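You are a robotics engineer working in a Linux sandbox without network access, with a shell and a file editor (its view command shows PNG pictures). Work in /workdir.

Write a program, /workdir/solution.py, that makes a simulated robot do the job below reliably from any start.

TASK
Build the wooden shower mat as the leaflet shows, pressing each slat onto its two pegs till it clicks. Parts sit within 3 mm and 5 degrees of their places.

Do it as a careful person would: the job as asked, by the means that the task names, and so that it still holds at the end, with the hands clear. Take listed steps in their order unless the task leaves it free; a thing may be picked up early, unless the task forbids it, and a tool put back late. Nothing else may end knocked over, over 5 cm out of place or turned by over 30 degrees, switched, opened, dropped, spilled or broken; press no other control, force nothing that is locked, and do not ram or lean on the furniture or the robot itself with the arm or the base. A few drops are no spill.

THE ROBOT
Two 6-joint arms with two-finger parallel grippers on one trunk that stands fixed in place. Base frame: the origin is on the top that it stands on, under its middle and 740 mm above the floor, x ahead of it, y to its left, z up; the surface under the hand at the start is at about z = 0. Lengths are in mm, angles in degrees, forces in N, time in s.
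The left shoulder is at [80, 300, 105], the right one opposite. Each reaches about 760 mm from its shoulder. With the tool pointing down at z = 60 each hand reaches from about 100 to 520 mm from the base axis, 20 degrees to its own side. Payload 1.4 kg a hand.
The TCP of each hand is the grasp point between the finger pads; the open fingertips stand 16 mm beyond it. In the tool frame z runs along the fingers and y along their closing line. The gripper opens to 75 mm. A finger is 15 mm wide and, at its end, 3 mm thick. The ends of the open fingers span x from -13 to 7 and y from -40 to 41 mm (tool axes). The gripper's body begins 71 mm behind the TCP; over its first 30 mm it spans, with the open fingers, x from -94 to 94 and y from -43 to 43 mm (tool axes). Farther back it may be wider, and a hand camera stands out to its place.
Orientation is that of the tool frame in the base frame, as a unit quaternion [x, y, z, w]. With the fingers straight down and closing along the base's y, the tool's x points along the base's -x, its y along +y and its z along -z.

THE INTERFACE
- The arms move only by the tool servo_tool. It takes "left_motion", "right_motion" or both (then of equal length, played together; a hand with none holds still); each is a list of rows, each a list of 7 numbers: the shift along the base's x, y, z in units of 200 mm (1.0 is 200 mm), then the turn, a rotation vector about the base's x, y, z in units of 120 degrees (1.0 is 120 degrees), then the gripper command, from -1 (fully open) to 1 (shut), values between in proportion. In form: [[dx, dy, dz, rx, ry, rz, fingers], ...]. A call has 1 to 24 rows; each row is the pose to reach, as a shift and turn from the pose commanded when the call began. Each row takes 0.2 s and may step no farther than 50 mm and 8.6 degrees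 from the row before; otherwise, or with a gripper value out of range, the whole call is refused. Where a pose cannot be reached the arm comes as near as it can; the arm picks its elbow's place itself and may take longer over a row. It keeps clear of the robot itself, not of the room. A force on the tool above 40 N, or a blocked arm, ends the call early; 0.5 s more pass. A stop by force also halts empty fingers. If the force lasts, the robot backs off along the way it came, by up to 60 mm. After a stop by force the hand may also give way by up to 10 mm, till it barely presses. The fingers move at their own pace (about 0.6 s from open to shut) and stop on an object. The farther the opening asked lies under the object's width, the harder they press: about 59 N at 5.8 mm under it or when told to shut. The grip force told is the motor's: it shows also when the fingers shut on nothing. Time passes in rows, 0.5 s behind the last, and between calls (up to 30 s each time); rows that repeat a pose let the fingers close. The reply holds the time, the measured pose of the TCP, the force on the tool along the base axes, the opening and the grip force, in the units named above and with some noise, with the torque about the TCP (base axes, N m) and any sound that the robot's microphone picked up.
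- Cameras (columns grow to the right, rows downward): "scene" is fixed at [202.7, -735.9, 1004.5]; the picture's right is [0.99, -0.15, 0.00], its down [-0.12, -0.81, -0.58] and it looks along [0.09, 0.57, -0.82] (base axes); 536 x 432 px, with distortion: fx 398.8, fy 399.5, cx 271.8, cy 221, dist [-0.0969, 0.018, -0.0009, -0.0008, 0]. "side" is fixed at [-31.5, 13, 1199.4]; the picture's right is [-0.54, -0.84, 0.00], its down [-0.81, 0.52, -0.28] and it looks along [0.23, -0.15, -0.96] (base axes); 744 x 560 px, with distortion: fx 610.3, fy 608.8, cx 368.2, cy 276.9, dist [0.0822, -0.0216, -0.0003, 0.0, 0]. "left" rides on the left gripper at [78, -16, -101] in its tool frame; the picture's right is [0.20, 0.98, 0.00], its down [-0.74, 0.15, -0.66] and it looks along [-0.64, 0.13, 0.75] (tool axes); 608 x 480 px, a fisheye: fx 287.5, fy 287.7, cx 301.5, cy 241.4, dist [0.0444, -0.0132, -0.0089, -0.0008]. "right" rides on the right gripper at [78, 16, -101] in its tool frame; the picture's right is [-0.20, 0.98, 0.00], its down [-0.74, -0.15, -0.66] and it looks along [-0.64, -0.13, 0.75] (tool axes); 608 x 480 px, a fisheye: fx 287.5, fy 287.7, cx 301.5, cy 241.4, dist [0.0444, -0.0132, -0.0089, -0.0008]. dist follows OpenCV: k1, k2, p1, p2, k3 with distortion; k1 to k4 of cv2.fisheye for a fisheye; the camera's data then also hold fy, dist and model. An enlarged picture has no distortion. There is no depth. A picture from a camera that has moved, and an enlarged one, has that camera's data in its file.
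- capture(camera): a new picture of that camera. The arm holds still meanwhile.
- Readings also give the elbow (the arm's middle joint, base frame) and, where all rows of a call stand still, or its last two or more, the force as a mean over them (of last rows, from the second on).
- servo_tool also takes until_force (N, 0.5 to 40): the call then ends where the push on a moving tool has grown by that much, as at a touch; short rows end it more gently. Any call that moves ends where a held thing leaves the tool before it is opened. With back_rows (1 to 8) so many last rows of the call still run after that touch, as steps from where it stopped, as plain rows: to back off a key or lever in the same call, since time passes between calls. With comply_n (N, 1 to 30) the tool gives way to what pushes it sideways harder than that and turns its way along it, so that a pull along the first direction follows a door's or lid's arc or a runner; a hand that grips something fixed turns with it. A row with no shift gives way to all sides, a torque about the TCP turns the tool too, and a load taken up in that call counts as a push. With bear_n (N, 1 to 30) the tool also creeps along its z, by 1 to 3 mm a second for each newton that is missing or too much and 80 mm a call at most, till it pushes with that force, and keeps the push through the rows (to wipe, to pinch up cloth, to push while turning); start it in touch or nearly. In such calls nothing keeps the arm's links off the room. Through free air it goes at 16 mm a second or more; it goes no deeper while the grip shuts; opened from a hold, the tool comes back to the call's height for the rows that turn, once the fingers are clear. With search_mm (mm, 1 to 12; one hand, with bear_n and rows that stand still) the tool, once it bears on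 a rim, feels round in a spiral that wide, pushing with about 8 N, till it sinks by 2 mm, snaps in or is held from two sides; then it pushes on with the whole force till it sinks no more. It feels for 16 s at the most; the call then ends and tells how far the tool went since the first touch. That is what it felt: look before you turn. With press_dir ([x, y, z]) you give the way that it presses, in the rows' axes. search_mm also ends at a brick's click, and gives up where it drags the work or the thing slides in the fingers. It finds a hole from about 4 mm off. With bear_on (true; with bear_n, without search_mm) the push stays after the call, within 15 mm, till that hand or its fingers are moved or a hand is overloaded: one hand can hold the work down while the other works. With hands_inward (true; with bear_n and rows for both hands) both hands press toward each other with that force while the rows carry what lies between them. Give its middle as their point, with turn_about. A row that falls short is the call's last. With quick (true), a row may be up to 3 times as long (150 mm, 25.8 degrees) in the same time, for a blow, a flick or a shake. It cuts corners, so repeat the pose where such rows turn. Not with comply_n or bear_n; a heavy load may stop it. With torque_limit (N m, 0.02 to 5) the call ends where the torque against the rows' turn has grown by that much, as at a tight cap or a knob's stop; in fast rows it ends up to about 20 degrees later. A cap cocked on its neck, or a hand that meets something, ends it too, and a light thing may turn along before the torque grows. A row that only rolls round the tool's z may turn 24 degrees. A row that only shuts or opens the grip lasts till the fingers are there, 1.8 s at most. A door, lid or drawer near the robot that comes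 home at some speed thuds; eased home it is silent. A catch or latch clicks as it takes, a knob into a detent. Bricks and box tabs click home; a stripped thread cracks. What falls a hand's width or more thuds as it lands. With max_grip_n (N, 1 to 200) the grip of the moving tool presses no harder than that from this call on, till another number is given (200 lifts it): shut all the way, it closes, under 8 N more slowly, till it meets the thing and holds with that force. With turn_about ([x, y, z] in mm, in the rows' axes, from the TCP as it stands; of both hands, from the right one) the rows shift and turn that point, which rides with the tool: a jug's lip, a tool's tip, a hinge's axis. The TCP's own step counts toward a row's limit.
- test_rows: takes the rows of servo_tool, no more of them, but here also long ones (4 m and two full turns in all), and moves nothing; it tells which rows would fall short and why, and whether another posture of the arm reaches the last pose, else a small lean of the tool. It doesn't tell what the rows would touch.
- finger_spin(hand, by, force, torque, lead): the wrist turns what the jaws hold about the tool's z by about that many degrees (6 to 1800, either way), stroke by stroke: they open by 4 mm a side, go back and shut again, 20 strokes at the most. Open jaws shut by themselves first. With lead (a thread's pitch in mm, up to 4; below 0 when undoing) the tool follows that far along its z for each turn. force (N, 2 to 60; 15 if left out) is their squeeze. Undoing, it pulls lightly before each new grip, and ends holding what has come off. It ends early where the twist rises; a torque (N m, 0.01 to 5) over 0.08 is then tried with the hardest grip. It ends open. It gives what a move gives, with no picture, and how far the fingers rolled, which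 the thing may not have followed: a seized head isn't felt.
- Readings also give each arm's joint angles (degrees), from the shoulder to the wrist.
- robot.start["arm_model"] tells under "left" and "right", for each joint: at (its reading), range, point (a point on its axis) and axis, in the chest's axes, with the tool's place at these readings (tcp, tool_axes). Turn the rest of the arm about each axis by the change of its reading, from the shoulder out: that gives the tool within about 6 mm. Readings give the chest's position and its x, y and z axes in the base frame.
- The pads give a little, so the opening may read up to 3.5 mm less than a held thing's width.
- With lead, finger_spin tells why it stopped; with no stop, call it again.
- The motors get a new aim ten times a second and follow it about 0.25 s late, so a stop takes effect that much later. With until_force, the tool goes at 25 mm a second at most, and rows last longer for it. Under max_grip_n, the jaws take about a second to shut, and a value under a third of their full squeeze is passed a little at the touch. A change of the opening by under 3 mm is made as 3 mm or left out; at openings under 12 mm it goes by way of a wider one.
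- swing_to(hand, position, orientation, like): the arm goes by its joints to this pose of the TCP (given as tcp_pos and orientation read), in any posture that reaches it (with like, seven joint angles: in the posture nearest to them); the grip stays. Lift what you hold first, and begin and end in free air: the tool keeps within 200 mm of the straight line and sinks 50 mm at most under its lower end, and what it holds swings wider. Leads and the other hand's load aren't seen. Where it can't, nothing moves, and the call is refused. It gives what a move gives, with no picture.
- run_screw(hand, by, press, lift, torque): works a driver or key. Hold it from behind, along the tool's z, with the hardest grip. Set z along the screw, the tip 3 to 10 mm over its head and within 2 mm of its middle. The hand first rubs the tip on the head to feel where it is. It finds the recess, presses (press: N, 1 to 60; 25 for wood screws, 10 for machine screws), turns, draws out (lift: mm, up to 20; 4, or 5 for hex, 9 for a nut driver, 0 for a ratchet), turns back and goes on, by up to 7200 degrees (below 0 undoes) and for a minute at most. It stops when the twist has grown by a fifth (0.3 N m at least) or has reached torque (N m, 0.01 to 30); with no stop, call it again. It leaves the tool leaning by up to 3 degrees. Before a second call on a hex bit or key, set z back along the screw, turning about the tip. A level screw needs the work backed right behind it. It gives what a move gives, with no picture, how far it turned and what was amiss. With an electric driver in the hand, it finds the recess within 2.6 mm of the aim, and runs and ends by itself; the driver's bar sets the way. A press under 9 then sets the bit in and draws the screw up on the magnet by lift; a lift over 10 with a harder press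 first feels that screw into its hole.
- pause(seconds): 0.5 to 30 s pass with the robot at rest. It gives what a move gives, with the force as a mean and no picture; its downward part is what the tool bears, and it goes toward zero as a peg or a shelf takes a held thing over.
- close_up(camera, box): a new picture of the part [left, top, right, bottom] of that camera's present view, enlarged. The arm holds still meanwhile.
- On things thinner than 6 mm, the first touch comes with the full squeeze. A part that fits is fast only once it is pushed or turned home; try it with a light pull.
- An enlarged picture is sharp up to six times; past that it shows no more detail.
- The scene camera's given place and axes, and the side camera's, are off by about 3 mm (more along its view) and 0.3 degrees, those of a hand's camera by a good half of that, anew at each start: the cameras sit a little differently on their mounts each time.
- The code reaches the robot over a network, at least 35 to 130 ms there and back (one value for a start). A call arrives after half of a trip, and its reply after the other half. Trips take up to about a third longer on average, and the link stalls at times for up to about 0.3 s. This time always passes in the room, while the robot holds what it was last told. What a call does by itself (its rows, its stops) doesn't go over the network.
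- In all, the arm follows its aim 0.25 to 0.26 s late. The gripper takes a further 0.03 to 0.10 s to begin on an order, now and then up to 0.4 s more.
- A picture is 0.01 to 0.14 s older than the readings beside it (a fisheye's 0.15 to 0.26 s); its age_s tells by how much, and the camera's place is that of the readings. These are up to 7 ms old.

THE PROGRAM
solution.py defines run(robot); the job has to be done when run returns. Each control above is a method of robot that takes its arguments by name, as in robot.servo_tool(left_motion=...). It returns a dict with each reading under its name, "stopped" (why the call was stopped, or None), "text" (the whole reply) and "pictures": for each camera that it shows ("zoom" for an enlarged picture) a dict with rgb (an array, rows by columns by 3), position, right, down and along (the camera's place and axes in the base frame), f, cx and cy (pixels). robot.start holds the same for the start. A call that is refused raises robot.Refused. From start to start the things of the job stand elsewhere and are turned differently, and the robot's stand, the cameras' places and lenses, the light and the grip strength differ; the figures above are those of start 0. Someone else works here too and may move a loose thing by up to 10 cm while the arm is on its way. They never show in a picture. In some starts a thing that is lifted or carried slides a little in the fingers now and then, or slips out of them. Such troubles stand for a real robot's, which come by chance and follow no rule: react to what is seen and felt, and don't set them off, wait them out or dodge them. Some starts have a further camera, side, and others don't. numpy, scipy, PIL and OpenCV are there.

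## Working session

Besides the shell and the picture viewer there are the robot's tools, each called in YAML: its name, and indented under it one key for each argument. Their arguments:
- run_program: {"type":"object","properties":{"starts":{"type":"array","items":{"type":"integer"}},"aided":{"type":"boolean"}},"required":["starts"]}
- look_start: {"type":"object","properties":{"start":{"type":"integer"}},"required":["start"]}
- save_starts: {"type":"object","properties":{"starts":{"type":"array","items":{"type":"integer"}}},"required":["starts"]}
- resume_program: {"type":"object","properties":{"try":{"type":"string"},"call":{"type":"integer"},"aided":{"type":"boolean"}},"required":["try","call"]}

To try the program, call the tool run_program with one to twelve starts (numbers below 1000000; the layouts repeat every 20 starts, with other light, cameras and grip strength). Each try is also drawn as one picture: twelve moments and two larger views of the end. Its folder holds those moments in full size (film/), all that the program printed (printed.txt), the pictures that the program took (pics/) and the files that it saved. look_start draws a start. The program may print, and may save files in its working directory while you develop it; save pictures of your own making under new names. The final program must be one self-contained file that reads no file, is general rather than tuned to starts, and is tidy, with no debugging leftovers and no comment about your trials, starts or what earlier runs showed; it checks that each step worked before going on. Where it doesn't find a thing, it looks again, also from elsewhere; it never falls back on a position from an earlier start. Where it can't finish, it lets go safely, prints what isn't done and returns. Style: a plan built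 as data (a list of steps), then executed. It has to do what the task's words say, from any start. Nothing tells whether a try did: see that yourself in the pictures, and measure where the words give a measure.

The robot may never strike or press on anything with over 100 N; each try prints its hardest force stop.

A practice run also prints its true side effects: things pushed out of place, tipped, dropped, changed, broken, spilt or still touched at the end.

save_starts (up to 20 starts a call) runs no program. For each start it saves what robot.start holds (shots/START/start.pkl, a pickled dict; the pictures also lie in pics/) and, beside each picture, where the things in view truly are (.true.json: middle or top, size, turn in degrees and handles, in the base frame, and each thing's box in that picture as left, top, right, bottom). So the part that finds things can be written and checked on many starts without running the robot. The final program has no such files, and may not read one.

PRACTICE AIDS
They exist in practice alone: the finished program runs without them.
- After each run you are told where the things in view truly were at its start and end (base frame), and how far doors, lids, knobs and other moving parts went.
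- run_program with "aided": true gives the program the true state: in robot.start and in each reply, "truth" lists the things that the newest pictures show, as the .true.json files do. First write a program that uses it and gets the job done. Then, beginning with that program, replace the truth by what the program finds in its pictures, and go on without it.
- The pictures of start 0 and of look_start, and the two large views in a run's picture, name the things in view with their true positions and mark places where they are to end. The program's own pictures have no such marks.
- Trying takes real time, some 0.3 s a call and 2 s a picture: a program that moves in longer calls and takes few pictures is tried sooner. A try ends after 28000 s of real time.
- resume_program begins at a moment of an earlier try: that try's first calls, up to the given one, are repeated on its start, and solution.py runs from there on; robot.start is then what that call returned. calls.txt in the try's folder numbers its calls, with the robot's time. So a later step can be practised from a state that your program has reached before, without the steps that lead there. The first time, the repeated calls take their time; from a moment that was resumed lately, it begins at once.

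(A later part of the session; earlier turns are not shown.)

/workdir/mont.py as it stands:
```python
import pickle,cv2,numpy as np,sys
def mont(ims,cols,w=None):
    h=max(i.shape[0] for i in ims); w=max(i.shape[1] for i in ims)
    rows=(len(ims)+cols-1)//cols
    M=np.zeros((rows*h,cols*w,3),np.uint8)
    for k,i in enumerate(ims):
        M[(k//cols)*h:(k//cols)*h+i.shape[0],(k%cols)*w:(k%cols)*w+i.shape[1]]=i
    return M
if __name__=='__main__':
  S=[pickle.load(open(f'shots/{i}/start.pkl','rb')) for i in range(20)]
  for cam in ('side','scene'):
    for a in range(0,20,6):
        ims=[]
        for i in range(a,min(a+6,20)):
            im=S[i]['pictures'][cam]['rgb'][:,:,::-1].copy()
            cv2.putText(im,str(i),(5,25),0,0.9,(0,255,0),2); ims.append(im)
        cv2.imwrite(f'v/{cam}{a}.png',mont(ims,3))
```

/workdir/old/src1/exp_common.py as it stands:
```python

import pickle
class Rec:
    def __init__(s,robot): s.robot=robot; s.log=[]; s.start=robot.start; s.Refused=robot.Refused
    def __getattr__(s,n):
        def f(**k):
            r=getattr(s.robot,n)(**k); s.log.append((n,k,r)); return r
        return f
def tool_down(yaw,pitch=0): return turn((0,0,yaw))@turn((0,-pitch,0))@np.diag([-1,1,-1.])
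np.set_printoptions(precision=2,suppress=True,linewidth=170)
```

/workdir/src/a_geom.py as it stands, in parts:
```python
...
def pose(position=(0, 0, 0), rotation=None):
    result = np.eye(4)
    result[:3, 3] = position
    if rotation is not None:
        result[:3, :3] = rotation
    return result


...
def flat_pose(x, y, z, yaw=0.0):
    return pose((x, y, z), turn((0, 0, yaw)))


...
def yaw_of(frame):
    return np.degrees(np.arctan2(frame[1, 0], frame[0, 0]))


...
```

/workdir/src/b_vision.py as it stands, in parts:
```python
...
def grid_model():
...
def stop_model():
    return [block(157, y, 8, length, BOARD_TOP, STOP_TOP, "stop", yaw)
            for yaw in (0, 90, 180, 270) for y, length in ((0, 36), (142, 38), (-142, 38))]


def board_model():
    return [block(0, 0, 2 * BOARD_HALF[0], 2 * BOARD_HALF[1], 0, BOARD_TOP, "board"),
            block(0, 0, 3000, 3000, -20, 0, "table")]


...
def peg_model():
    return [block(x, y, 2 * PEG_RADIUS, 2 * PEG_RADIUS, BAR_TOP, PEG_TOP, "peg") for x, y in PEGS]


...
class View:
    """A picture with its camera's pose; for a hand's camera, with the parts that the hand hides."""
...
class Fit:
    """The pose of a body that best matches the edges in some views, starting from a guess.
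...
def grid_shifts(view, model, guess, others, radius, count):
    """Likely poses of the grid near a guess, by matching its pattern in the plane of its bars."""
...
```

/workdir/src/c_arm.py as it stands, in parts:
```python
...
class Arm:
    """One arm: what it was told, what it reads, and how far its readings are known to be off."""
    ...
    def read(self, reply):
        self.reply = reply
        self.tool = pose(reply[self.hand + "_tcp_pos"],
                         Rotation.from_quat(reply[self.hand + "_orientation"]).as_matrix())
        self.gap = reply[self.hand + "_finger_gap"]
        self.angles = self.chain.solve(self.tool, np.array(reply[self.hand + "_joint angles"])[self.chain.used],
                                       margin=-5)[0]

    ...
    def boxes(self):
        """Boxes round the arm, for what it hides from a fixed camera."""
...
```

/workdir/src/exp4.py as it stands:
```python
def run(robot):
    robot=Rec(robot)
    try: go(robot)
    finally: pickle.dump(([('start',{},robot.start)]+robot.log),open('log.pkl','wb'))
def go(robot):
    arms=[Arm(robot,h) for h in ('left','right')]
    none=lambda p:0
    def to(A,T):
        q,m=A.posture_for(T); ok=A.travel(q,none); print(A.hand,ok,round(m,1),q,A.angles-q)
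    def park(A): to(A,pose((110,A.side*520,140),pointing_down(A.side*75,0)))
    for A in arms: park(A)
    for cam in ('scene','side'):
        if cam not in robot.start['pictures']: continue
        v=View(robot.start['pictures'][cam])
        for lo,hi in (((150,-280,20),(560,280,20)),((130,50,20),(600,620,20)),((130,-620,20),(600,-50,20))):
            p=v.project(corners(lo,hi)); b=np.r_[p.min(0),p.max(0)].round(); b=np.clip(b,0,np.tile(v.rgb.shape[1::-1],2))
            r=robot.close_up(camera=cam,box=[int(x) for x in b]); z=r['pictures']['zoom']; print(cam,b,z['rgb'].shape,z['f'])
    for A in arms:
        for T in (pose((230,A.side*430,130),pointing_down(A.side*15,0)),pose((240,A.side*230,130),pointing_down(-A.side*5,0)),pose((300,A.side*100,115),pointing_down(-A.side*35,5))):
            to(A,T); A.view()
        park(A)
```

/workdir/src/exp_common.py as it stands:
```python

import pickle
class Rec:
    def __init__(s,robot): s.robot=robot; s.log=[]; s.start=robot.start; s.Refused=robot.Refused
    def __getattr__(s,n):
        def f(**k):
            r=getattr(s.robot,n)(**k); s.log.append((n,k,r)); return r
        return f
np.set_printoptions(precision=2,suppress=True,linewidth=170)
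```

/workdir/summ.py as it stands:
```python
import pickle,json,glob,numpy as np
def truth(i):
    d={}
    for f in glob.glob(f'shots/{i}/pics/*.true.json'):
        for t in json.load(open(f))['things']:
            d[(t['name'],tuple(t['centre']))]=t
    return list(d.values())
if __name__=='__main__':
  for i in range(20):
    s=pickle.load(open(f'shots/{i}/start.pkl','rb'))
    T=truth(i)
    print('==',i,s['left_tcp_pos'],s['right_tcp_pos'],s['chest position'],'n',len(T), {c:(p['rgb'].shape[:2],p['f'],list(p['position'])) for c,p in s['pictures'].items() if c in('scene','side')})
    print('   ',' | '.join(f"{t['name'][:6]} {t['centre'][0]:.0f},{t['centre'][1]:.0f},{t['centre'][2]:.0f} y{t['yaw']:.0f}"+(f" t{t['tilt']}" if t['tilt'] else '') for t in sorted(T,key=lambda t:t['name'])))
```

run_program:
  starts: [1,2]

```text
start 1: the program ran to its end; ended at 46 s after 24 calls; force stops 0; side effects: none; picture: runs/008_start1/film.png
truly, at the start (base frame, mm): cream slat middle [290.0, 220.0, 20.0], turned 0.0 degrees; cream slat middle [230.0, -291.0, 20.0], turned -11.0 degrees; cream slat middle [510.0, 439.0, 19.0], turned 153.0 degrees; cream slat middle [453.0, -210.0, 20.0], turned 0.0 degrees; orange slat middle [212.0, 437.0, 20.0], turned 21.0 degrees; orange slat middle [243.0, -208.0, 20.0], turned 179.0 degrees; orange slat middle [487.0, 330.0, 20.0], turned -177.0 degrees; orange slat middle [474.0, -377.0, 20.0], turned 17.0 degrees; brown slat middle [290.0, 296.0, 20.0], turned 0.0 degrees; brown slat middle [243.0, -391.0, 20.0], turned 2.0 degrees; brown slat middle [453.0, 220.0, 20.0], turned 0.0 degrees; brown slat middle [518.0, -284.0, 20.0], turned 163.0 degrees; drainage grid middle [370.0, 5.0, 20.0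], turned -90.0 degrees; shower mat kit board middle [370.0, 5.0, 10.0], turned -90.0 degrees; leaflet middle [642.0, 12.0, 133.0], turned -90.0 degrees
truly, at the end (base frame, mm): cream slat middle [290.0, 220.0, 20.0], turned 0.0 degrees; cream slat middle [230.0, -291.0, 20.0], turned -11.0 degrees; cream slat middle [510.0, 439.0, 19.0], turned 153.0 degrees; cream slat middle [453.0, -210.0, 20.0], turned 0.0 degrees; orange slat middle [212.0, 437.0, 20.0], turned 21.0 degrees; orange slat middle [243.0, -208.0, 20.0], turned 179.0 degrees; orange slat middle [487.0, 330.0, 20.0], turned -177.0 degrees; orange slat middle [474.0, -377.0, 20.0], turned 17.0 degrees; brown slat middle [290.0, 296.0, 20.0], turned 0.0 degrees; brown slat middle [243.0, -391.0, 20.0], turned 2.0 degrees; brown slat middle [453.0, 220.0, 20.0], turned 0.0 degrees; brown slat middle [518.0, -284.0, 20.0], turned 163.0 degrees
left True 0.0 [-76.82  -0.49 101.7   78.78  90.    -1.81] [-0.2   0.25 -0.2   0.81  0.41 -0.16]
right True 0.0 [-76.81  -0.53 101.75  78.78  90.    -1.81] [-0.07 -0.07  0.05  0.19  0.14  0.14]
scene [152. 151. 351. 325.] (434, 536, 3) 918.1
scene [166. 207. 442. 432.] (434, 536, 3) 684.1
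scene [121. 105. 299. 236.] (434, 536, 3) 1100.6
side [193. 237. 543. 399.] (564, 744, 3) 1594.5
side [126. 199. 438. 320.] (564, 744, 3) 1792.4
side [261. 279. 744. 543.] (564, 744, 3) 1167.3
left True 0.0 [-33.64  -3.65 107.02  76.63  90.   -18.64] [ 0.1  -0.49  0.51  0.24 -0.26  0.16]
left True 0.0 [ 18.23  -7.93 110.84  77.08  90.    13.23] [-0.   -0.11  0.1   0.17 -1.12 -0.51]
left True 0.0 [39.37 13.81 90.68 70.52 90.38  4.36] [ 0.24  0.56 -0.24  0.43 -0.13  0.56]
left True 0.0 [-76.82  -0.49 101.7   78.78  90.    -1.81] [-0.14  0.32 -0.38  0.15  0.81  0.07]
right True 0.0 [-33.6   -3.68 107.05  76.63  90.   -18.6 ] [-0.21 -0.28  0.36  0.07 -0.31  0.3 ]
right True 0.0 [ 18.28  -7.92 110.84  77.08  90.    13.27] [ 0.07 -0.45  0.12 -0.36 -0.76 -0.2 ]
right True 0.0 [39.4  13.84 90.65 70.52 90.38  4.38] [ 0.22  0.31  0.21  0.23 -0.14  0.54]
right True 0.0 [-76.81  -0.53 101.75  78.78  90.    -1.81] [-0.31 -0.28  0.52 -0.33  0.82 -0.26]

start 2: the program ran to its end; ended at 46 s after 24 calls; force stops 0; side effects: none; picture: runs/008_start2/film.png
truly, at the start (base frame, mm): cream slat middle [290.0, 220.0, 20.0], turned 0.0 degrees; cream slat middle [349.0, -392.0, 20.0], turned -80.0 degrees; cream slat middle [515.0, 450.0, 18.0], turned 47.0 degrees; cream slat middle [453.0, -210.0, 20.0], turned 0.0 degrees; orange slat middle [361.0, 417.0, 20.0], turned -9.0 degrees; orange slat middle [290.0, -210.0, 20.0], turned 0.0 degrees; orange slat middle [453.0, 296.0, 20.0], turned 0.0 degrees; orange slat middle [536.0, -405.0, 20.0], turned -174.0 degrees; brown slat middle [214.0, 326.0, 20.0], turned -128.0 degrees; brown slat middle [227.0, -424.0, 20.0], turned 163.0 degrees; brown slat middle [453.0, 220.0, 20.0], turned 0.0 degrees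; brown slat middle [453.0, -286.0, 20.0], turned 0.0 degrees; drainage grid middle [370.0, 5.0, 20.0], turned -90.0 degrees; shower mat kit board middle [370.0, 5.0, 10.0], turned -90.0 degrees; leaflet middle [650.0, 45.0, 133.0], turned -90.0 degrees
truly, at the end (base frame, mm): cream slat middle [290.0, 220.0, 20.0], turned 0.0 degrees; cream slat middle [349.0, -392.0, 20.0], turned -80.0 degrees; cream slat middle [515.0, 450.0, 18.0], turned 47.0 degrees; cream slat middle [453.0, -210.0, 20.0], turned 0.0 degrees; orange slat middle [361.0, 417.0, 20.0], turned -9.0 degrees; orange slat middle [290.0, -210.0, 20.0], turned 0.0 degrees; orange slat middle [453.0, 296.0, 20.0], turned 0.0 degrees; orange slat middle [536.0, -405.0, 20.0], turned -174.0 degrees; brown slat middle [214.0, 326.0, 20.0], turned -128.0 degrees; brown slat middle [227.0, -424.0, 20.0], turned 163.0 degrees; brown slat middle [453.0, 220.0, 20.0], turned 0.0 degrees; brown slat middle [453.0, -286.0, 20.0], turned 0.0 degrees
left True 0.0 [-76.87  -0.49 101.7   78.79  90.    -1.87] [-0.03  0.12  0.06  0.67 -0.49  0.01]
right True 0.0 [-76.84  -0.56 101.75  78.81  90.    -1.84] [-0.14  0.1  -0.17  0.57  0.11 -0.09]
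scene [165. 163. 358. 290.] (434, 536, 3) 1471.2
scene [106. 129. 293. 245.] (434, 536, 3) 1510.8
scene [226. 191. 449. 354.] (434, 536, 3) 1259.3
side [192.  99. 509. 362.] (564, 744, 3) 1215.5
side [ 35.  34. 372. 314.] (564, 744, 3) 1148.9
side [337. 132. 674. 435.] (564, 744, 3) 1054.8
left True 0.0 [-33.69  -3.69 107.05  76.64  90.   -18.69] [-0.04 -0.27  0.23  0.35 -0.62  0.47]
left True 0.0 [ 18.22  -7.99 110.89  77.1   90.    13.22] [ 0.03 -0.08 -0.08  0.39 -0.89 -0.58]
left True 0.0 [39.38 13.75 90.75 70.51 90.38  4.36] [ 0.07  0.45 -0.    0.62 -0.28  0.14]
left True 0.0 [-76.87  -0.49 101.7   78.79  90.    -1.87] [-0.13 -0.07  0.15 -0.57  0.78  0.16]
right True 0.0 [-33.6   -3.72 107.06  76.66  90.   -18.6 ] [ 0.17 -0.28  0.33  0.2  -0.26  0.23]
right True 0.0 [ 18.32  -7.95 110.83  77.11  90.    13.32] [ 0.06 -0.43  0.31 -0.02 -0.91 -0.21]
right True 0.0 [39.44 13.83 90.64 70.54 90.39  4.42] [ 0.23  0.17  0.23  0.35 -0.14  0.29]
right True 0.0 [-76.84  -0.56 101.75  78.81  90.    -1.84] [-0.56 -0.33  0.43 -0.6   0.78 -0.26]
```

```bash
cd /workdir; sed -i 's/; print(A.hand,ok,round(m,1),q,A.angles-q)//; s/; print(cam,b,z\[.rgb.\].shape,z\[.f.\])//' src/exp4.py; cat src/[a-c]_*.py src/exp_common.py src/exp4.py > solution.py; python - <<'E'
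from dev import *
log=pickle.load(open('runs/008_start1/log.pkl','rb'))
ims=[cv2.resize(list(r['pictures'].values())[0]['rgb'][:,:,::-1],(500,400),interpolation=cv2.INTER_AREA) for n,k,r in log if n in('capture','close_up')]
cv2.imwrite('v/a.png',np.vstack([np.hstack(ims[k:k+3]) for k in range(0,12,3)]))
E
```

```text
(no output)
```

View /workdir/v/a.png

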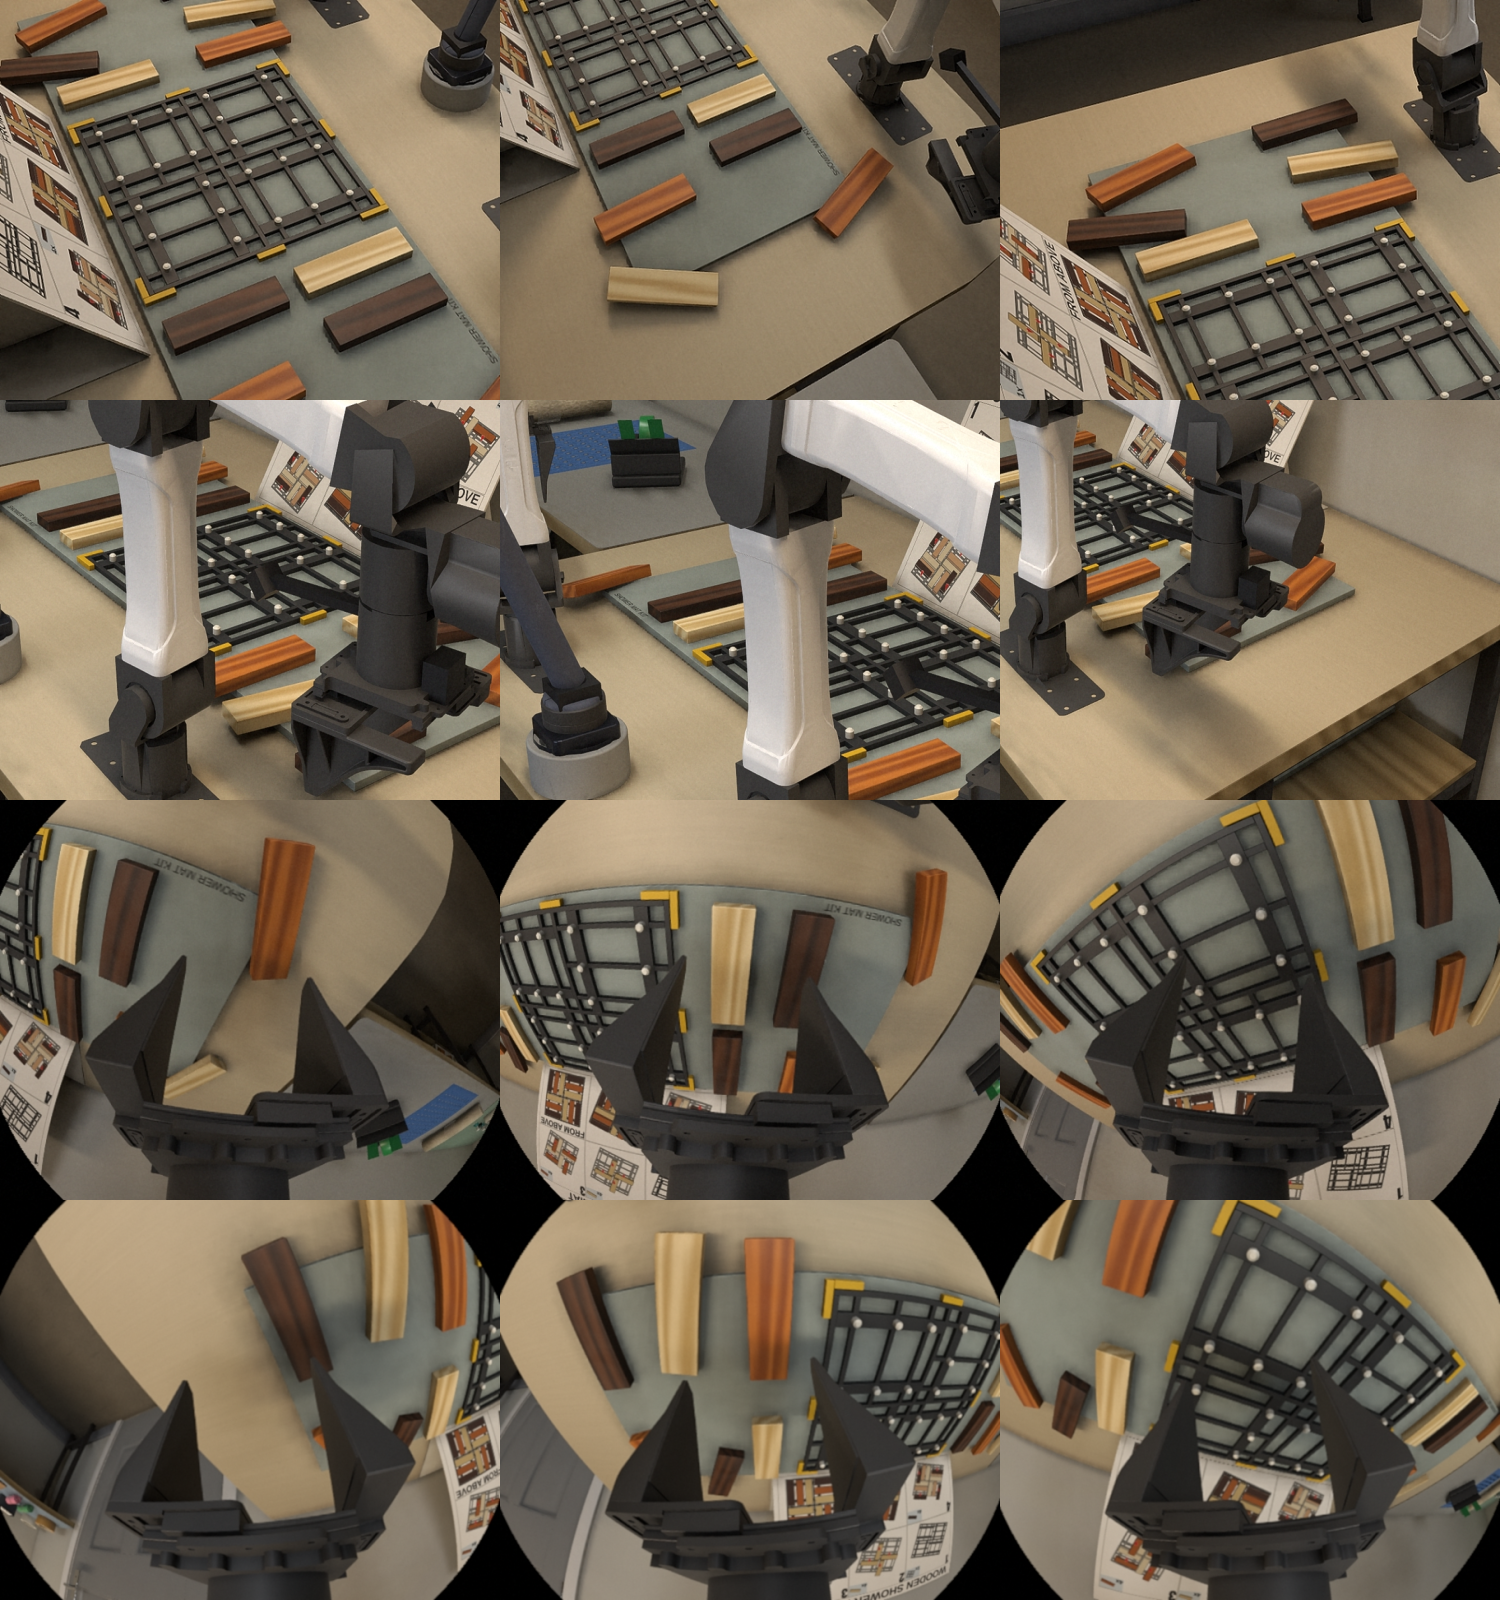

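run_program:
  starts: [0,5,6,9,10,11,12,17,18]

```text
start 0: the program ran to its end; ended at 44 s after 24 calls; force stops 0; side effects: none; picture: runs/009_start0/film.png
truly, at the start (base frame, mm): cream slat middle [252.0, 167.0, 20.0], turned -14.0 degrees; cream slat middle [290.0, -336.0, 20.0], turned 0.0 degrees; cream slat middle [460.0, 378.0, 20.0], turned 31.0 degrees; cream slat middle [453.0, -260.0, 20.0], turned 0.0 degrees; orange slat middle [248.0, 352.0, 20.0], turned -131.0 degrees; orange slat middle [220.0, -240.0, 20.0], turned 171.0 degrees; orange slat middle [498.0, 277.0, 20.0], turned -178.0 degrees; orange slat middle [519.0, -506.0, 14.0], turned 30.0 degrees; brown slat middle [290.0, 246.0, 20.0], turned 0.0 degrees; brown slat middle [213.0, -481.0, 18.0], turned 173.0 degrees; brown slat middle [453.0, 170.0, 20.0], turned 0.0 degrees; brown slat middle [429.0, -370.0, 20.0], turned -105.0 degrees; drainage grid middle [370.0, -45.0, 20.0], turned -90.0 degrees; shower mat kit board middle [370.0, -45.0, 10.0], turned -90.0 degrees; leaflet middle [642.0, -65.0, 133.0], turned -90.0 degrees
truly, at the end (base frame, mm): cream slat middle [252.0, 167.0, 20.0], turned -14.0 degrees; cream slat middle [290.0, -336.0, 20.0], turned 0.0 degrees; cream slat middle [460.0, 378.0, 20.0], turned 31.0 degrees; cream slat middle [453.0, -260.0, 20.0], turned 0.0 degrees; orange slat middle [248.0, 352.0, 20.0], turned -131.0 degrees; orange slat middle [220.0, -240.0, 20.0], turned 171.0 degrees; orange slat middle [498.0, 277.0, 20.0], turned -178.0 degrees; orange slat middle [519.0, -506.0, 14.0], turned 30.0 degrees; brown slat middle [290.0, 246.0, 20.0], turned 0.0 degrees; brown slat middle [213.0, -481.0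, 18.0], turned 173.0 degrees; brown slat middle [453.0, 170.0, 20.0], turned 0.0 degrees; brown slat middle [429.0, -370.0, 20.0], turned -105.0 degrees; tape strip middle [439.0, 810.0, 97.0], its own corners [[417.0, 797.0, 124.0], [438.0, 785.0, 124.0], [460.0, 822.0, 69.0], [439.0, 834.0, 69.0]], 73% lying open

start 5: the program ran to its end; ended at 46 s after 24 calls; force stops 0; side effects: none; picture: runs/009_start5/film.png
truly, at the start (base frame, mm): cream slat middle [240.0, 170.0, 20.0], turned 0.0 degrees; cream slat middle [240.0, -336.0, 20.0], turned 0.0 degrees; cream slat middle [395.0, 372.0, 20.0], turned -60.0 degrees; cream slat middle [403.0, -260.0, 20.0], turned 0.0 degrees; orange slat middle [248.0, 388.0, 20.0], turned -121.0 degrees; orange slat middle [240.0, -260.0, 20.0], turned 0.0 degrees; orange slat middle [403.0, 246.0, 20.0], turned 0.0 degrees; orange slat middle [403.0, -412.0, 20.0], turned 0.0 degrees; brown slat middle [240.0, 246.0, 20.0], turned 0.0 degrees; brown slat middle [401.0, -488.0, 16.0], turned -175.0 degrees; brown slat middle [403.0, 170.0, 20.0], turned 0.0 degrees; brown slat middle [403.0, -336.0, 20.0], turned 0.0 degrees; drainage grid middle [320.0, -45.0, 20.0], turned -90.0 degrees; shower mat kit board middle [320.0, -45.0, 10.0], turned -90.0 degrees; leaflet middle [594.0, -20.0, 133.0], turned -90.0 degrees
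truly, at the end (base frame, mm): cream slat middle [240.0, 170.0, 20.0], turned 0.0 degrees; cream slat middle [240.0, -336.0, 20.0], turned 0.0 degrees; cream slat middle [395.0, 372.0, 20.0], turned -60.0 degrees; cream slat middle [403.0, -260.0, 20.0], turned 0.0 degrees; orange slat middle [248.0, 388.0, 20.0], turned -121.0 degrees; orange slat middle [240.0, -260.0, 20.0], turned 0.0 degrees; orange slat middle [403.0, 246.0, 20.0], turned 0.0 degrees; orange slat middle [403.0, -412.0, 20.0], turned 0.0 degrees; brown slat middle [240.0, 246.0, 20.0], turned 0.0 degrees; brown slat middle [401.0, -488.0, 16.0], turned -175.0 degrees; brown slat middle [403.0, 170.0, 20.0], turned 0.0 degrees; brown slat middle [403.0, -336.0, 20.0], turned 0.0 degrees; tape strip middle [389.0, 810.0, 97.0], its own corners [[367.0, 797.0, 124.0], [388.0, 785.0, 124.0], [410.0, 822.0, 69.0], [389.0, 834.0, 69.0]], 73% lying open; tape strip middle [432.0, 785.0, 97.0], its own corners [[411.0, 772.0, 124.0], [431.0, 760.0, 124.0], [453.0, 797.0, 69.0], [432.0, 809.0, 69.0]], 72% lying open

start 6: the program ran to its end; ended at 46 s after 24 calls; force stops 0; side effects: none; picture: runs/009_start6/film.png
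truly, at the start (base frame, mm): cream slat middle [240.0, 170.0, 20.0], turned 0.0 degrees; cream slat middle [240.0, -336.0, 20.0], turned 0.0 degrees; cream slat middle [476.0, 361.0, 20.0], turned -134.0 degrees; cream slat middle [403.0, -260.0, 20.0], turned 0.0 degrees; orange slat middle [251.0, 375.0, 20.0], turned -85.0 degrees; orange slat middle [234.0, -234.0, 20.0], turned -176.0 degrees; orange slat middle [403.0, 246.0, 20.0], turned 0.0 degrees; orange slat middle [450.0, -447.0, 20.0], turned 132.0 degrees; brown slat middle [240.0, 246.0, 20.0], turned 0.0 degrees; brown slat middle [216.0, -481.0, 19.0], turned -31.0 degrees; brown slat middle [403.0, 170.0, 20.0], turned 0.0 degrees; brown slat middle [403.0, -336.0, 20.0], turned 0.0 degrees; drainage grid middle [320.0, -45.0, 20.0], turned -90.0 degrees; shower mat kit board middle [320.0, -45.0, 10.0], turned -90.0 degrees; leaflet middle [590.0, -45.0, 133.0], turned -90.0 degrees
truly, at the end (base frame, mm): cream slat middle [240.0, 170.0, 20.0], turned 0.0 degrees; cream slat middle [240.0, -336.0, 20.0], turned 0.0 degrees; cream slat middle [476.0, 361.0, 20.0], turned -134.0 degrees; cream slat middle [403.0, -260.0, 20.0], turned 0.0 degrees; orange slat middle [251.0, 375.0, 20.0], turned -85.0 degrees; orange slat middle [234.0, -234.0, 20.0], turned -176.0 degrees; orange slat middle [403.0, 246.0, 20.0], turned 0.0 degrees; orange slat middle [450.0, -447.0, 20.0], turned 132.0 degrees; brown slat middle [240.0, 246.0, 20.0], turned 0.0 degrees; brown slat middle [216.0, -481.0, 19.0], turned -31.0 degrees; brown slat middle [403.0, 170.0, 20.0], turned 0.0 degrees; brown slat middle [403.0, -336.0, 20.0], turned 0.0 degrees; tape strip middle [389.0, 810.0, 97.0], its own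 corners [[367.0, 797.0, 124.0], [388.0, 785.0, 124.0], [410.0, 822.0, 69.0], [389.0, 834.0, 69.0]], 73% lying open; tape strip middle [432.0, 785.0, 97.0], its own corners [[411.0, 772.0, 124.0], [431.0, 760.0, 124.0], [453.0, 797.0, 69.0], [432.0, 809.0, 69.0]], 72% lying open

start 9: the program ran to its end; ended at 44 s after 24 calls; force stops 0; side effects: none; picture: runs/009_start9/film.png
truly, at the start (base frame, mm): cream slat middle [457.0, 448.0, 17.0], turned -169.0 degrees; cream slat middle [290.0, -286.0, 20.0], turned 0.0 degrees; cream slat middle [509.0, 369.0, 20.0], turned 174.0 degrees; cream slat middle [453.0, -210.0, 20.0], turned 0.0 degrees; orange slat middle [255.0, 440.0, 19.0], turned 149.0 degrees; orange slat middle [300.0, -195.0, 20.0], turned -178.0 degrees; orange slat middle [453.0, 296.0, 20.0], turned 0.0 degrees; orange slat middle [233.0, -441.0, 15.0], turned -7.0 degrees; brown slat middle [195.0, 251.0, 19.0], turned -166.0 degrees; brown slat middle [385.0, -438.0, 18.0], turned 108.0 degrees; brown slat middle [453.0, 220.0, 20.0], turned 0.0 degrees; brown slat middle [531.0, -308.0, 20.0], turned 40.0 degrees; drainage grid middle [370.0, 5.0, 20.0], turned -90.0 degrees; shower mat kit board middle [370.0, 5.0, 10.0], turned -90.0 degrees; leaflet middle [640.0, 5.0, 133.0], turned -90.0 degrees
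truly, at the end (base frame, mm): cream slat middle [457.0, 448.0, 17.0], turned -169.0 degrees; cream slat middle [290.0, -286.0, 20.0], turned 0.0 degrees; cream slat middle [509.0, 369.0, 20.0], turned 174.0 degrees; cream slat middle [453.0, -210.0, 20.0], turned 0.0 degrees; orange slat middle [255.0, 440.0, 19.0], turned 149.0 degrees; orange slat middle [300.0, -195.0, 20.0], turned -178.0 degrees; orange slat middle [453.0, 296.0, 20.0], turned 0.0 degrees; orange slat middle [233.0, -441.0, 15.0], turned -7.0 degrees; brown slat middle [195.0, 251.0, 19.0], turned -166.0 degrees; brown slat middle [385.0, -438.0, 18.0], turned 108.0 degrees; brown slat middle [453.0, 220.0, 20.0], turned 0.0 degrees; brown slat middle [531.0, -308.0, 20.0], turned 40.0 degrees

start 10: the program ran to its end; ended at 46 s after 24 calls; force stops 0; side effects: none; picture: runs/009_start10/film.png
truly, at the start (base frame, mm): cream slat middle [282.0, 96.0, 20.0], turned 3.0 degrees; cream slat middle [251.0, -398.0, 20.0], turned -173.0 degrees; cream slat middle [483.0, 342.0, 19.0], turned -39.0 degrees; cream slat middle [453.0, -310.0, 20.0], turned 0.0 degrees; orange slat middle [305.0, 331.0, 20.0], turned -51.0 degrees; orange slat middle [267.0, -315.0, 20.0], turned -164.0 degrees; orange slat middle [525.0, 200.0, 20.0], turned -6.0 degrees; orange slat middle [509.0, -466.0, 20.0], turned 168.0 degrees; brown slat middle [290.0, 196.0, 20.0], turned 0.0 degrees; brown slat middle [246.0, -534.0, 19.0], turned -36.0 degrees; brown slat middle [453.0, 120.0, 20.0], turned 0.0 degrees; brown slat middle [453.0, -386.0, 20.0], turned 0.0 degrees; drainage grid middle [370.0, -95.0, 20.0], turned -90.0 degrees; shower mat kit board middle [370.0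, -95.0, 10.0], turned -90.0 degrees; leaflet middle [640.0, -95.0, 133.0], turned -90.0 degrees
truly, at the end (base frame, mm): cream slat middle [282.0, 96.0, 20.0], turned 3.0 degrees; cream slat middle [251.0, -398.0, 20.0], turned -173.0 degrees; cream slat middle [483.0, 342.0, 19.0], turned -39.0 degrees; cream slat middle [453.0, -310.0, 20.0], turned 0.0 degrees; orange slat middle [305.0, 331.0, 20.0], turned -51.0 degrees; orange slat middle [267.0, -315.0, 20.0], turned -164.0 degrees; orange slat middle [525.0, 200.0, 20.0], turned -6.0 degrees; orange slat middle [509.0, -466.0, 20.0], turned 168.0 degrees; brown slat middle [290.0, 196.0, 20.0], turned 0.0 degrees; brown slat middle [246.0, -534.0, 19.0], turned -36.0 degrees; brown slat middle [453.0, 120.0, 20.0], turned 0.0 degrees; brown slat middle [453.0, -386.0, 20.0], turned 0.0 degrees

start 11: the program ran to its end; ended at 46 s after 24 calls; force stops 0; side effects: none; picture: runs/009_start11/film.png
truly, at the start (base frame, mm): cream slat middle [274.0, 469.0, 20.0], turned 9.0 degrees; cream slat middle [301.0, -152.0, 20.0], turned 103.0 degrees; cream slat middle [486.0, 528.0, 20.0], turned 80.0 degrees; cream slat middle [453.0, -110.0, 20.0], turned 0.0 degrees; orange slat middle [236.0, 541.0, 17.0], turned 0.0 degrees; orange slat middle [413.0, -366.0, 14.0], turned -25.0 degrees; orange slat middle [453.0, 396.0, 20.0], turned 0.0 degrees; orange slat middle [453.0, -262.0, 20.0], turned 0.0 degrees; brown slat middle [290.0, 396.0, 20.0], turned 0.0 degrees; brown slat middle [278.0, -300.0, 20.0], turned -136.0 degrees; brown slat middle [453.0, 320.0, 20.0], turned 0.0 degrees; brown slat middle [453.0, -186.0, 20.0], turned 0.0 degrees; drainage grid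 middle [370.0, 105.0, 20.0], turned -90.0 degrees; shower mat kit board middle [370.0, 105.0, 10.0], turned -90.0 degrees; leaflet middle [646.0, 98.0, 133.0], turned -90.0 degrees
truly, at the end (base frame, mm): cream slat middle [274.0, 469.0, 20.0], turned 9.0 degrees; cream slat middle [301.0, -152.0, 20.0], turned 103.0 degrees; cream slat middle [486.0, 528.0, 20.0], turned 80.0 degrees; cream slat middle [453.0, -110.0, 20.0], turned 0.0 degrees; orange slat middle [236.0, 541.0, 17.0], turned 0.0 degrees; orange slat middle [413.0, -366.0, 14.0], turned -25.0 degrees; orange slat middle [453.0, 396.0, 20.0], turned 0.0 degrees; orange slat middle [453.0, -262.0, 20.0], turned 0.0 degrees; brown slat middle [290.0, 396.0, 20.0], turned 0.0 degrees; brown slat middle [278.0, -300.0, 20.0], turned -136.0 degrees; brown slat middle [453.0, 320.0, 20.0], turned 0.0 degrees; brown slat middle [453.0, -186.0, 20.0], turned 0.0 degrees

start 12: the program ran to its end; ended at 45 s after 24 calls; force stops 0; side effects: none; picture: runs/009_start12/film.png
truly, at the start (base frame, mm): cream slat middle [240.0, 220.0, 20.0], turned 0.0 degrees; cream slat middle [240.0, -286.0, 20.0], turned 0.0 degrees; cream slat middle [403.0, 372.0, 20.0], turned 0.0 degrees; cream slat middle [403.0, -210.0, 20.0], turned 0.0 degrees; orange slat middle [237.0, 401.0, 20.0], turned -83.0 degrees; orange slat middle [240.0, -210.0, 20.0], turned 0.0 degrees; orange slat middle [403.0, 296.0, 20.0], turned 0.0 degrees; orange slat middle [411.0, -436.0, 18.0], turned 73.0 degrees; brown slat middle [389.0, 444.0, 17.0], turned 0.0 degrees; brown slat middle [288.0, -408.0, 20.0], turned -90.0 degrees; brown slat middle [403.0, 220.0, 20.0], turned 0.0 degrees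; brown slat middle [430.0, -297.0, 20.0], turned 1.0 degrees; drainage grid middle [320.0, 5.0, 20.0], turned -90.0 degrees; shower mat kit board middle [320.0, 5.0, 10.0], turned -90.0 degrees; leaflet middle [590.0, 5.0, 133.0], turned -90.0 degrees
truly, at the end (base frame, mm): cream slat middle [240.0, 220.0, 20.0], turned 0.0 degrees; cream slat middle [240.0, -286.0, 20.0], turned 0.0 degrees; cream slat middle [403.0, 372.0, 20.0], turned 0.0 degrees; cream slat middle [403.0, -210.0, 20.0], turned 0.0 degrees; orange slat middle [237.0, 401.0, 20.0], turned -83.0 degrees; orange slat middle [240.0, -210.0, 20.0], turned 0.0 degrees; orange slat middle [403.0, 296.0, 20.0], turned 0.0 degrees; orange slat middle [411.0, -436.0, 18.0], turned 73.0 degrees; brown slat middle [389.0, 444.0, 17.0], turned 0.0 degrees; brown slat middle [288.0, -408.0, 20.0], turned -90.0 degrees; brown slat middle [403.0, 220.0, 20.0], turned 0.0 degrees; brown slat middle [430.0, -297.0, 20.0], turned 1.0 degrees

start 17: the program ran to its end; ended at 46 s after 24 calls; force stops 0; side effects: none; picture: runs/009_start17/film.png
truly, at the start (base frame, mm): cream slat middle [290.0, 220.0, 20.0], turned 0.0 degrees; cream slat middle [290.0, -286.0, 20.0], turned 0.0 degrees; cream slat middle [489.0, 447.0, 18.0], turned -121.0 degrees; cream slat middle [453.0, -210.0, 20.0], turned 0.0 degrees; orange slat middle [245.0, 448.0, 16.0], turned -174.0 degrees; orange slat middle [290.0, -210.0, 20.0], turned 0.0 degrees; orange slat middle [453.0, 296.0, 20.0], turned 0.0 degrees; orange slat middle [428.0, -414.0, 20.0], turned -72.0 degrees; brown slat middle [286.0, 345.0, 20.0], turned -142.0 degrees; brown slat middle [230.0, -434.0, 19.0], turned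 82.0 degrees; brown slat middle [453.0, 220.0, 20.0], turned 0.0 degrees; brown slat middle [453.0, -286.0, 20.0], turned 0.0 degrees; drainage grid middle [370.0, 5.0, 20.0], turned -90.0 degrees; shower mat kit board middle [370.0, 5.0, 10.0], turned -90.0 degrees; leaflet middle [644.0, 17.0, 133.0], turned -91.0 degrees
truly, at the end (base frame, mm): cream slat middle [290.0, 220.0, 20.0], turned 0.0 degrees; cream slat middle [290.0, -286.0, 20.0], turned 0.0 degrees; cream slat middle [489.0, 447.0, 18.0], turned -121.0 degrees; cream slat middle [453.0, -210.0, 20.0], turned 0.0 degrees; orange slat middle [245.0, 448.0, 16.0], turned -174.0 degrees; orange slat middle [290.0, -210.0, 20.0], turned 0.0 degrees; orange slat middle [453.0, 296.0, 20.0], turned 0.0 degrees; orange slat middle [428.0, -414.0, 20.0], turned -72.0 degrees; brown slat middle [286.0, 345.0, 20.0], turned -142.0 degrees; brown slat middle [230.0, -434.0, 19.0], turned 82.0 degrees; brown slat middle [453.0, 220.0, 20.0], turned 0.0 degrees; brown slat middle [453.0, -286.0, 20.0], turned 0.0 degrees

start 18: the program ran to its end; ended at 47 s after 24 calls; force stops 0; side effects: none; picture: runs/009_start18/film.png
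truly, at the start (base frame, mm): cream slat middle [290.0, 220.0, 20.0], turned 0.0 degrees; cream slat middle [290.0, -286.0, 20.0], turned 0.0 degrees; cream slat middle [413.0, 363.0, 20.0], turned -175.0 degrees; cream slat middle [453.0, -210.0, 20.0], turned 0.0 degrees; orange slat middle [201.0, 403.0, 19.0], turned -176.0 degrees; orange slat middle [475.0, -282.0, 20.0], turned 172.0 degrees; orange slat middle [453.0, 296.0, 20.0], turned 0.0 degrees; orange slat middle [453.0, -362.0, 20.0], turned 0.0 degrees; brown slat middle [290.0, 296.0, 20.0], turned 0.0 degrees; brown slat middle [212.0, -195.0, 20.0], turned 174.0 degrees; brown slat middle [453.0, 220.0, 20.0], turned 0.0 degrees; brown slat middle [407.0, -430.0, 18.0], turned -6.0 degrees; drainage grid middle [370.0, 5.0, 20.0], turned -90.0 degrees; shower mat kit board middle [370.0, 5.0, 10.0], turned -90.0 degrees; leaflet middle [643.0, -25.0, 133.0], turned -90.0 degrees
truly, at the end (base frame, mm): cream slat middle [290.0, 220.0, 20.0], turned 0.0 degrees; cream slat middle [290.0, -286.0, 20.0], turned 0.0 degrees; cream slat middle [413.0, 363.0, 20.0], turned -175.0 degrees; cream slat middle [453.0, -210.0, 20.0], turned 0.0 degrees; orange slat middle [201.0, 403.0, 19.0], turned -176.0 degrees; orange slat middle [475.0, -282.0, 20.0], turned 172.0 degrees; orange slat middle [453.0, 296.0, 20.0], turned 0.0 degrees; orange slat middle [453.0, -362.0, 20.0], turned 0.0 degrees; brown slat middle [290.0, 296.0, 20.0], turned 0.0 degrees; brown slat middle [212.0, -195.0, 20.0], turned 174.0 degrees; brown slat middle [453.0, 220.0, 20.0], turned 0.0 degrees; brown slat middle [407.0, -430.0, 18.0], turned -6.0 degrees
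```

```bash
cd /workdir
cat > t7.py <<'E'
from dev import *
from summ import truth
import types
LOGS={int(p.split('start')[1].split('/')[0]):p for p in glob.glob('runs/00[89]_start*/log.pkl')}
def fixed(i):
    log=pickle.load(open(LOGS[i],'rb')); st=log[0][2]; rb=types.SimpleNamespace(start=st)
    arms=[Arm(rb,h) for h in('left','right')]; V={}
    for n,k,r in log:
        if n=='servo_tool' and not V:
            for a in arms: a.read(r)
        if n=='close_up': V.setdefault(k['camera'],[]).append(View(r['pictures']['zoom']))
    return log,arms,V
if __name__=='__main__':
  KIT=grid_model()+stop_model()+board_model()+peg_model()
  for i in sorted(LOGS):
    log,arms,V=fixed(i); g=[t for t in truth(i) if 'grid' in t['name']][0]['centre']
    hid=arms[0].boxes()+arms[1].boxes()
    for cam,vs in V.items():
        t0=time.time()
        c=grid_shifts(vs[0],KIT,flat_pose(350,0,0),hid,160,2)
        for G in c:
            f=Fit(vs[:1],KIT,G,[10,10,0.01,0.01,0.01,3],hid,reaches=(8,4,3))
            print(i,cam,G[:2,3]-g[:2],f.pose[:3,3]-(*g[:2],0),round(yaw_of(f.pose),2),f.count,round(f.share,2),round(time.time()-t0,1))
E
python t7.py
```

```text
0 scene [0. 5.] [-0.42  5.32  0.  ] 0.32 2510 0.95 0.1
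0 scene [140.   7.] [141.31   6.25   0.  ] 0.32 687 0.25 0.2
0 side [-2.  1.] [-1.79  0.73  0.  ] -0.0 2973 0.92 0.1
0 side [  0. 149.] [ -1.78 149.82  -0.  ] -0.01 946 0.3 0.2
1 scene [-2.  1.] [-1.31  0.01 -0.  ] -0.02 2097 0.74 0.1
1 scene [-24.   1.] [-23.8   -0.17  -0.  ] 0.32 986 0.35 0.2
1 side [ 2. -1.] [ 2.41 -0.   -0.  ] -0.02 263 0.84 0.1
1 side [  4. 143.] [  2.36 139.69  -0.  ] -0.08 185 0.42 0.2
2 scene [-16. -13.] [-14.79 -12.87  -0.  ] -0.5 1040 0.57 0.1
2 scene [-16. 135.] [-12.37 135.53   0.  ] -0.22 610 0.25 0.2
2 side [ 0. -1.] [ 0.86 -1.94 -0.  ] 0.16 2951 0.95 0.1
2 side [  0. 145.] [  0.47 146.81  -0.  ] 0.24 973 0.31 0.2
5 scene [-2. -3.] [-2.85 -3.13 -0.  ] -0.12 2275 0.87 0.1
5 scene [142.  -3.] [145.63  -2.71  -0.  ] 0.13 906 0.32 0.2
5 side [2. 3.] [2.34 2.07 0.  ] -0.12 2870 0.9 0.1
5 side [  2. 151.] [  2.68 154.87   0.  ] -0.16 1176 0.38 0.2
6 scene [  6. -15.] [  5.6  -19.29  -0.  ] -0.2 272 0.61 0.1
6 scene [  6. 139.] [  6.22 141.9    0.  ] -0.16 281 0.35 0.2
6 side [4. 3.] [ 2.95  3.28 -0.  ] 0.17 2723 0.84 0.1
6 side [  2. 151.] [  2.49 152.29  -0.  ] 0.15 862 0.27 0.2
9 scene [2. 5.] [2.52 3.46 0.  ] -0.01 2054 0.87 0.1
9 scene [   2. -145.] [   2.37 -145.59    0.  ] -0.02 904 0.35 0.2
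9 side [-2.  3.] [-2.68  1.91  0.  ] 0.13 2518 0.86 0.1
9 side [140.   3.] [139.01   2.26   0.  ] 0.14 602 0.25 0.2
10 scene [ 4. -3.] [ 3.56 -1.64 -0.  ] -0.17 2609 0.87 0.1
10 scene [-20.  -3.] [-19.34  -1.58  -0.  ] -0.14 1188 0.43 0.2
10 side [2. 1.] [2.7  1.18 0.  ] -0.04 2870 0.96 0.1
10 side [  2. 149.] [  2.83 150.28   0.  ] -0.04 932 0.32 0.2
11 scene [2. 5.] [ 2.07  4.6  -0.  ] 0.13 2358 0.8 0.1
11 scene [-142.    5.] [-146.68    4.38   -0.  ] -0.0 636 0.31 0.2
11 side [2. 3.] [ 0.96  2.51 -0.  ] -0.04 2794 0.91 0.1
11 side [-144.    3.] [-147.73    2.5    -0.  ] -0.01 714 0.25 0.2
12 scene [-12. -13.] [-13.32 -12.91  -0.  ] 0.2 2102 0.86 0.1
12 scene [-12. 135.] [-14.03 135.64  -0.  ] 0.24 918 0.34 0.2
12 side [-6.  1.] [-4.68  0.64 -0.  ] 0.15 2658 0.82 0.1
12 side [138.   1.] [136.09   0.92  -0.  ] 0.15 745 0.23 0.2
17 scene [6. 3.] [7.1  2.23 0.  ] 0.02 1994 0.86 0.1
17 scene [   8. -145.] [   7.05 -146.85    0.  ] 0.01 961 0.36 0.2
17 side [2. 5.] [ 1.02  5.96 -0.  ] 0.05 2687 0.89 0.1
17 side [  2. 153.] [  0.92 154.91  -0.  ] 0.04 799 0.28 0.2
18 scene [ 4. -7.] [ 3.66 -6.57 -0.  ] -0.0 2140 0.81 0.1
18 scene [24. -5.] [21.55 -6.64 -0.  ] -0.15 1254 0.47 0.2
18 side [0. 1.] [ 0.83  0.   -0.  ] 0.11 2711 0.84 0.1
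18 side [140.   1.] [143.63   0.15  -0.  ] 0.16 759 0.26 0.2
```

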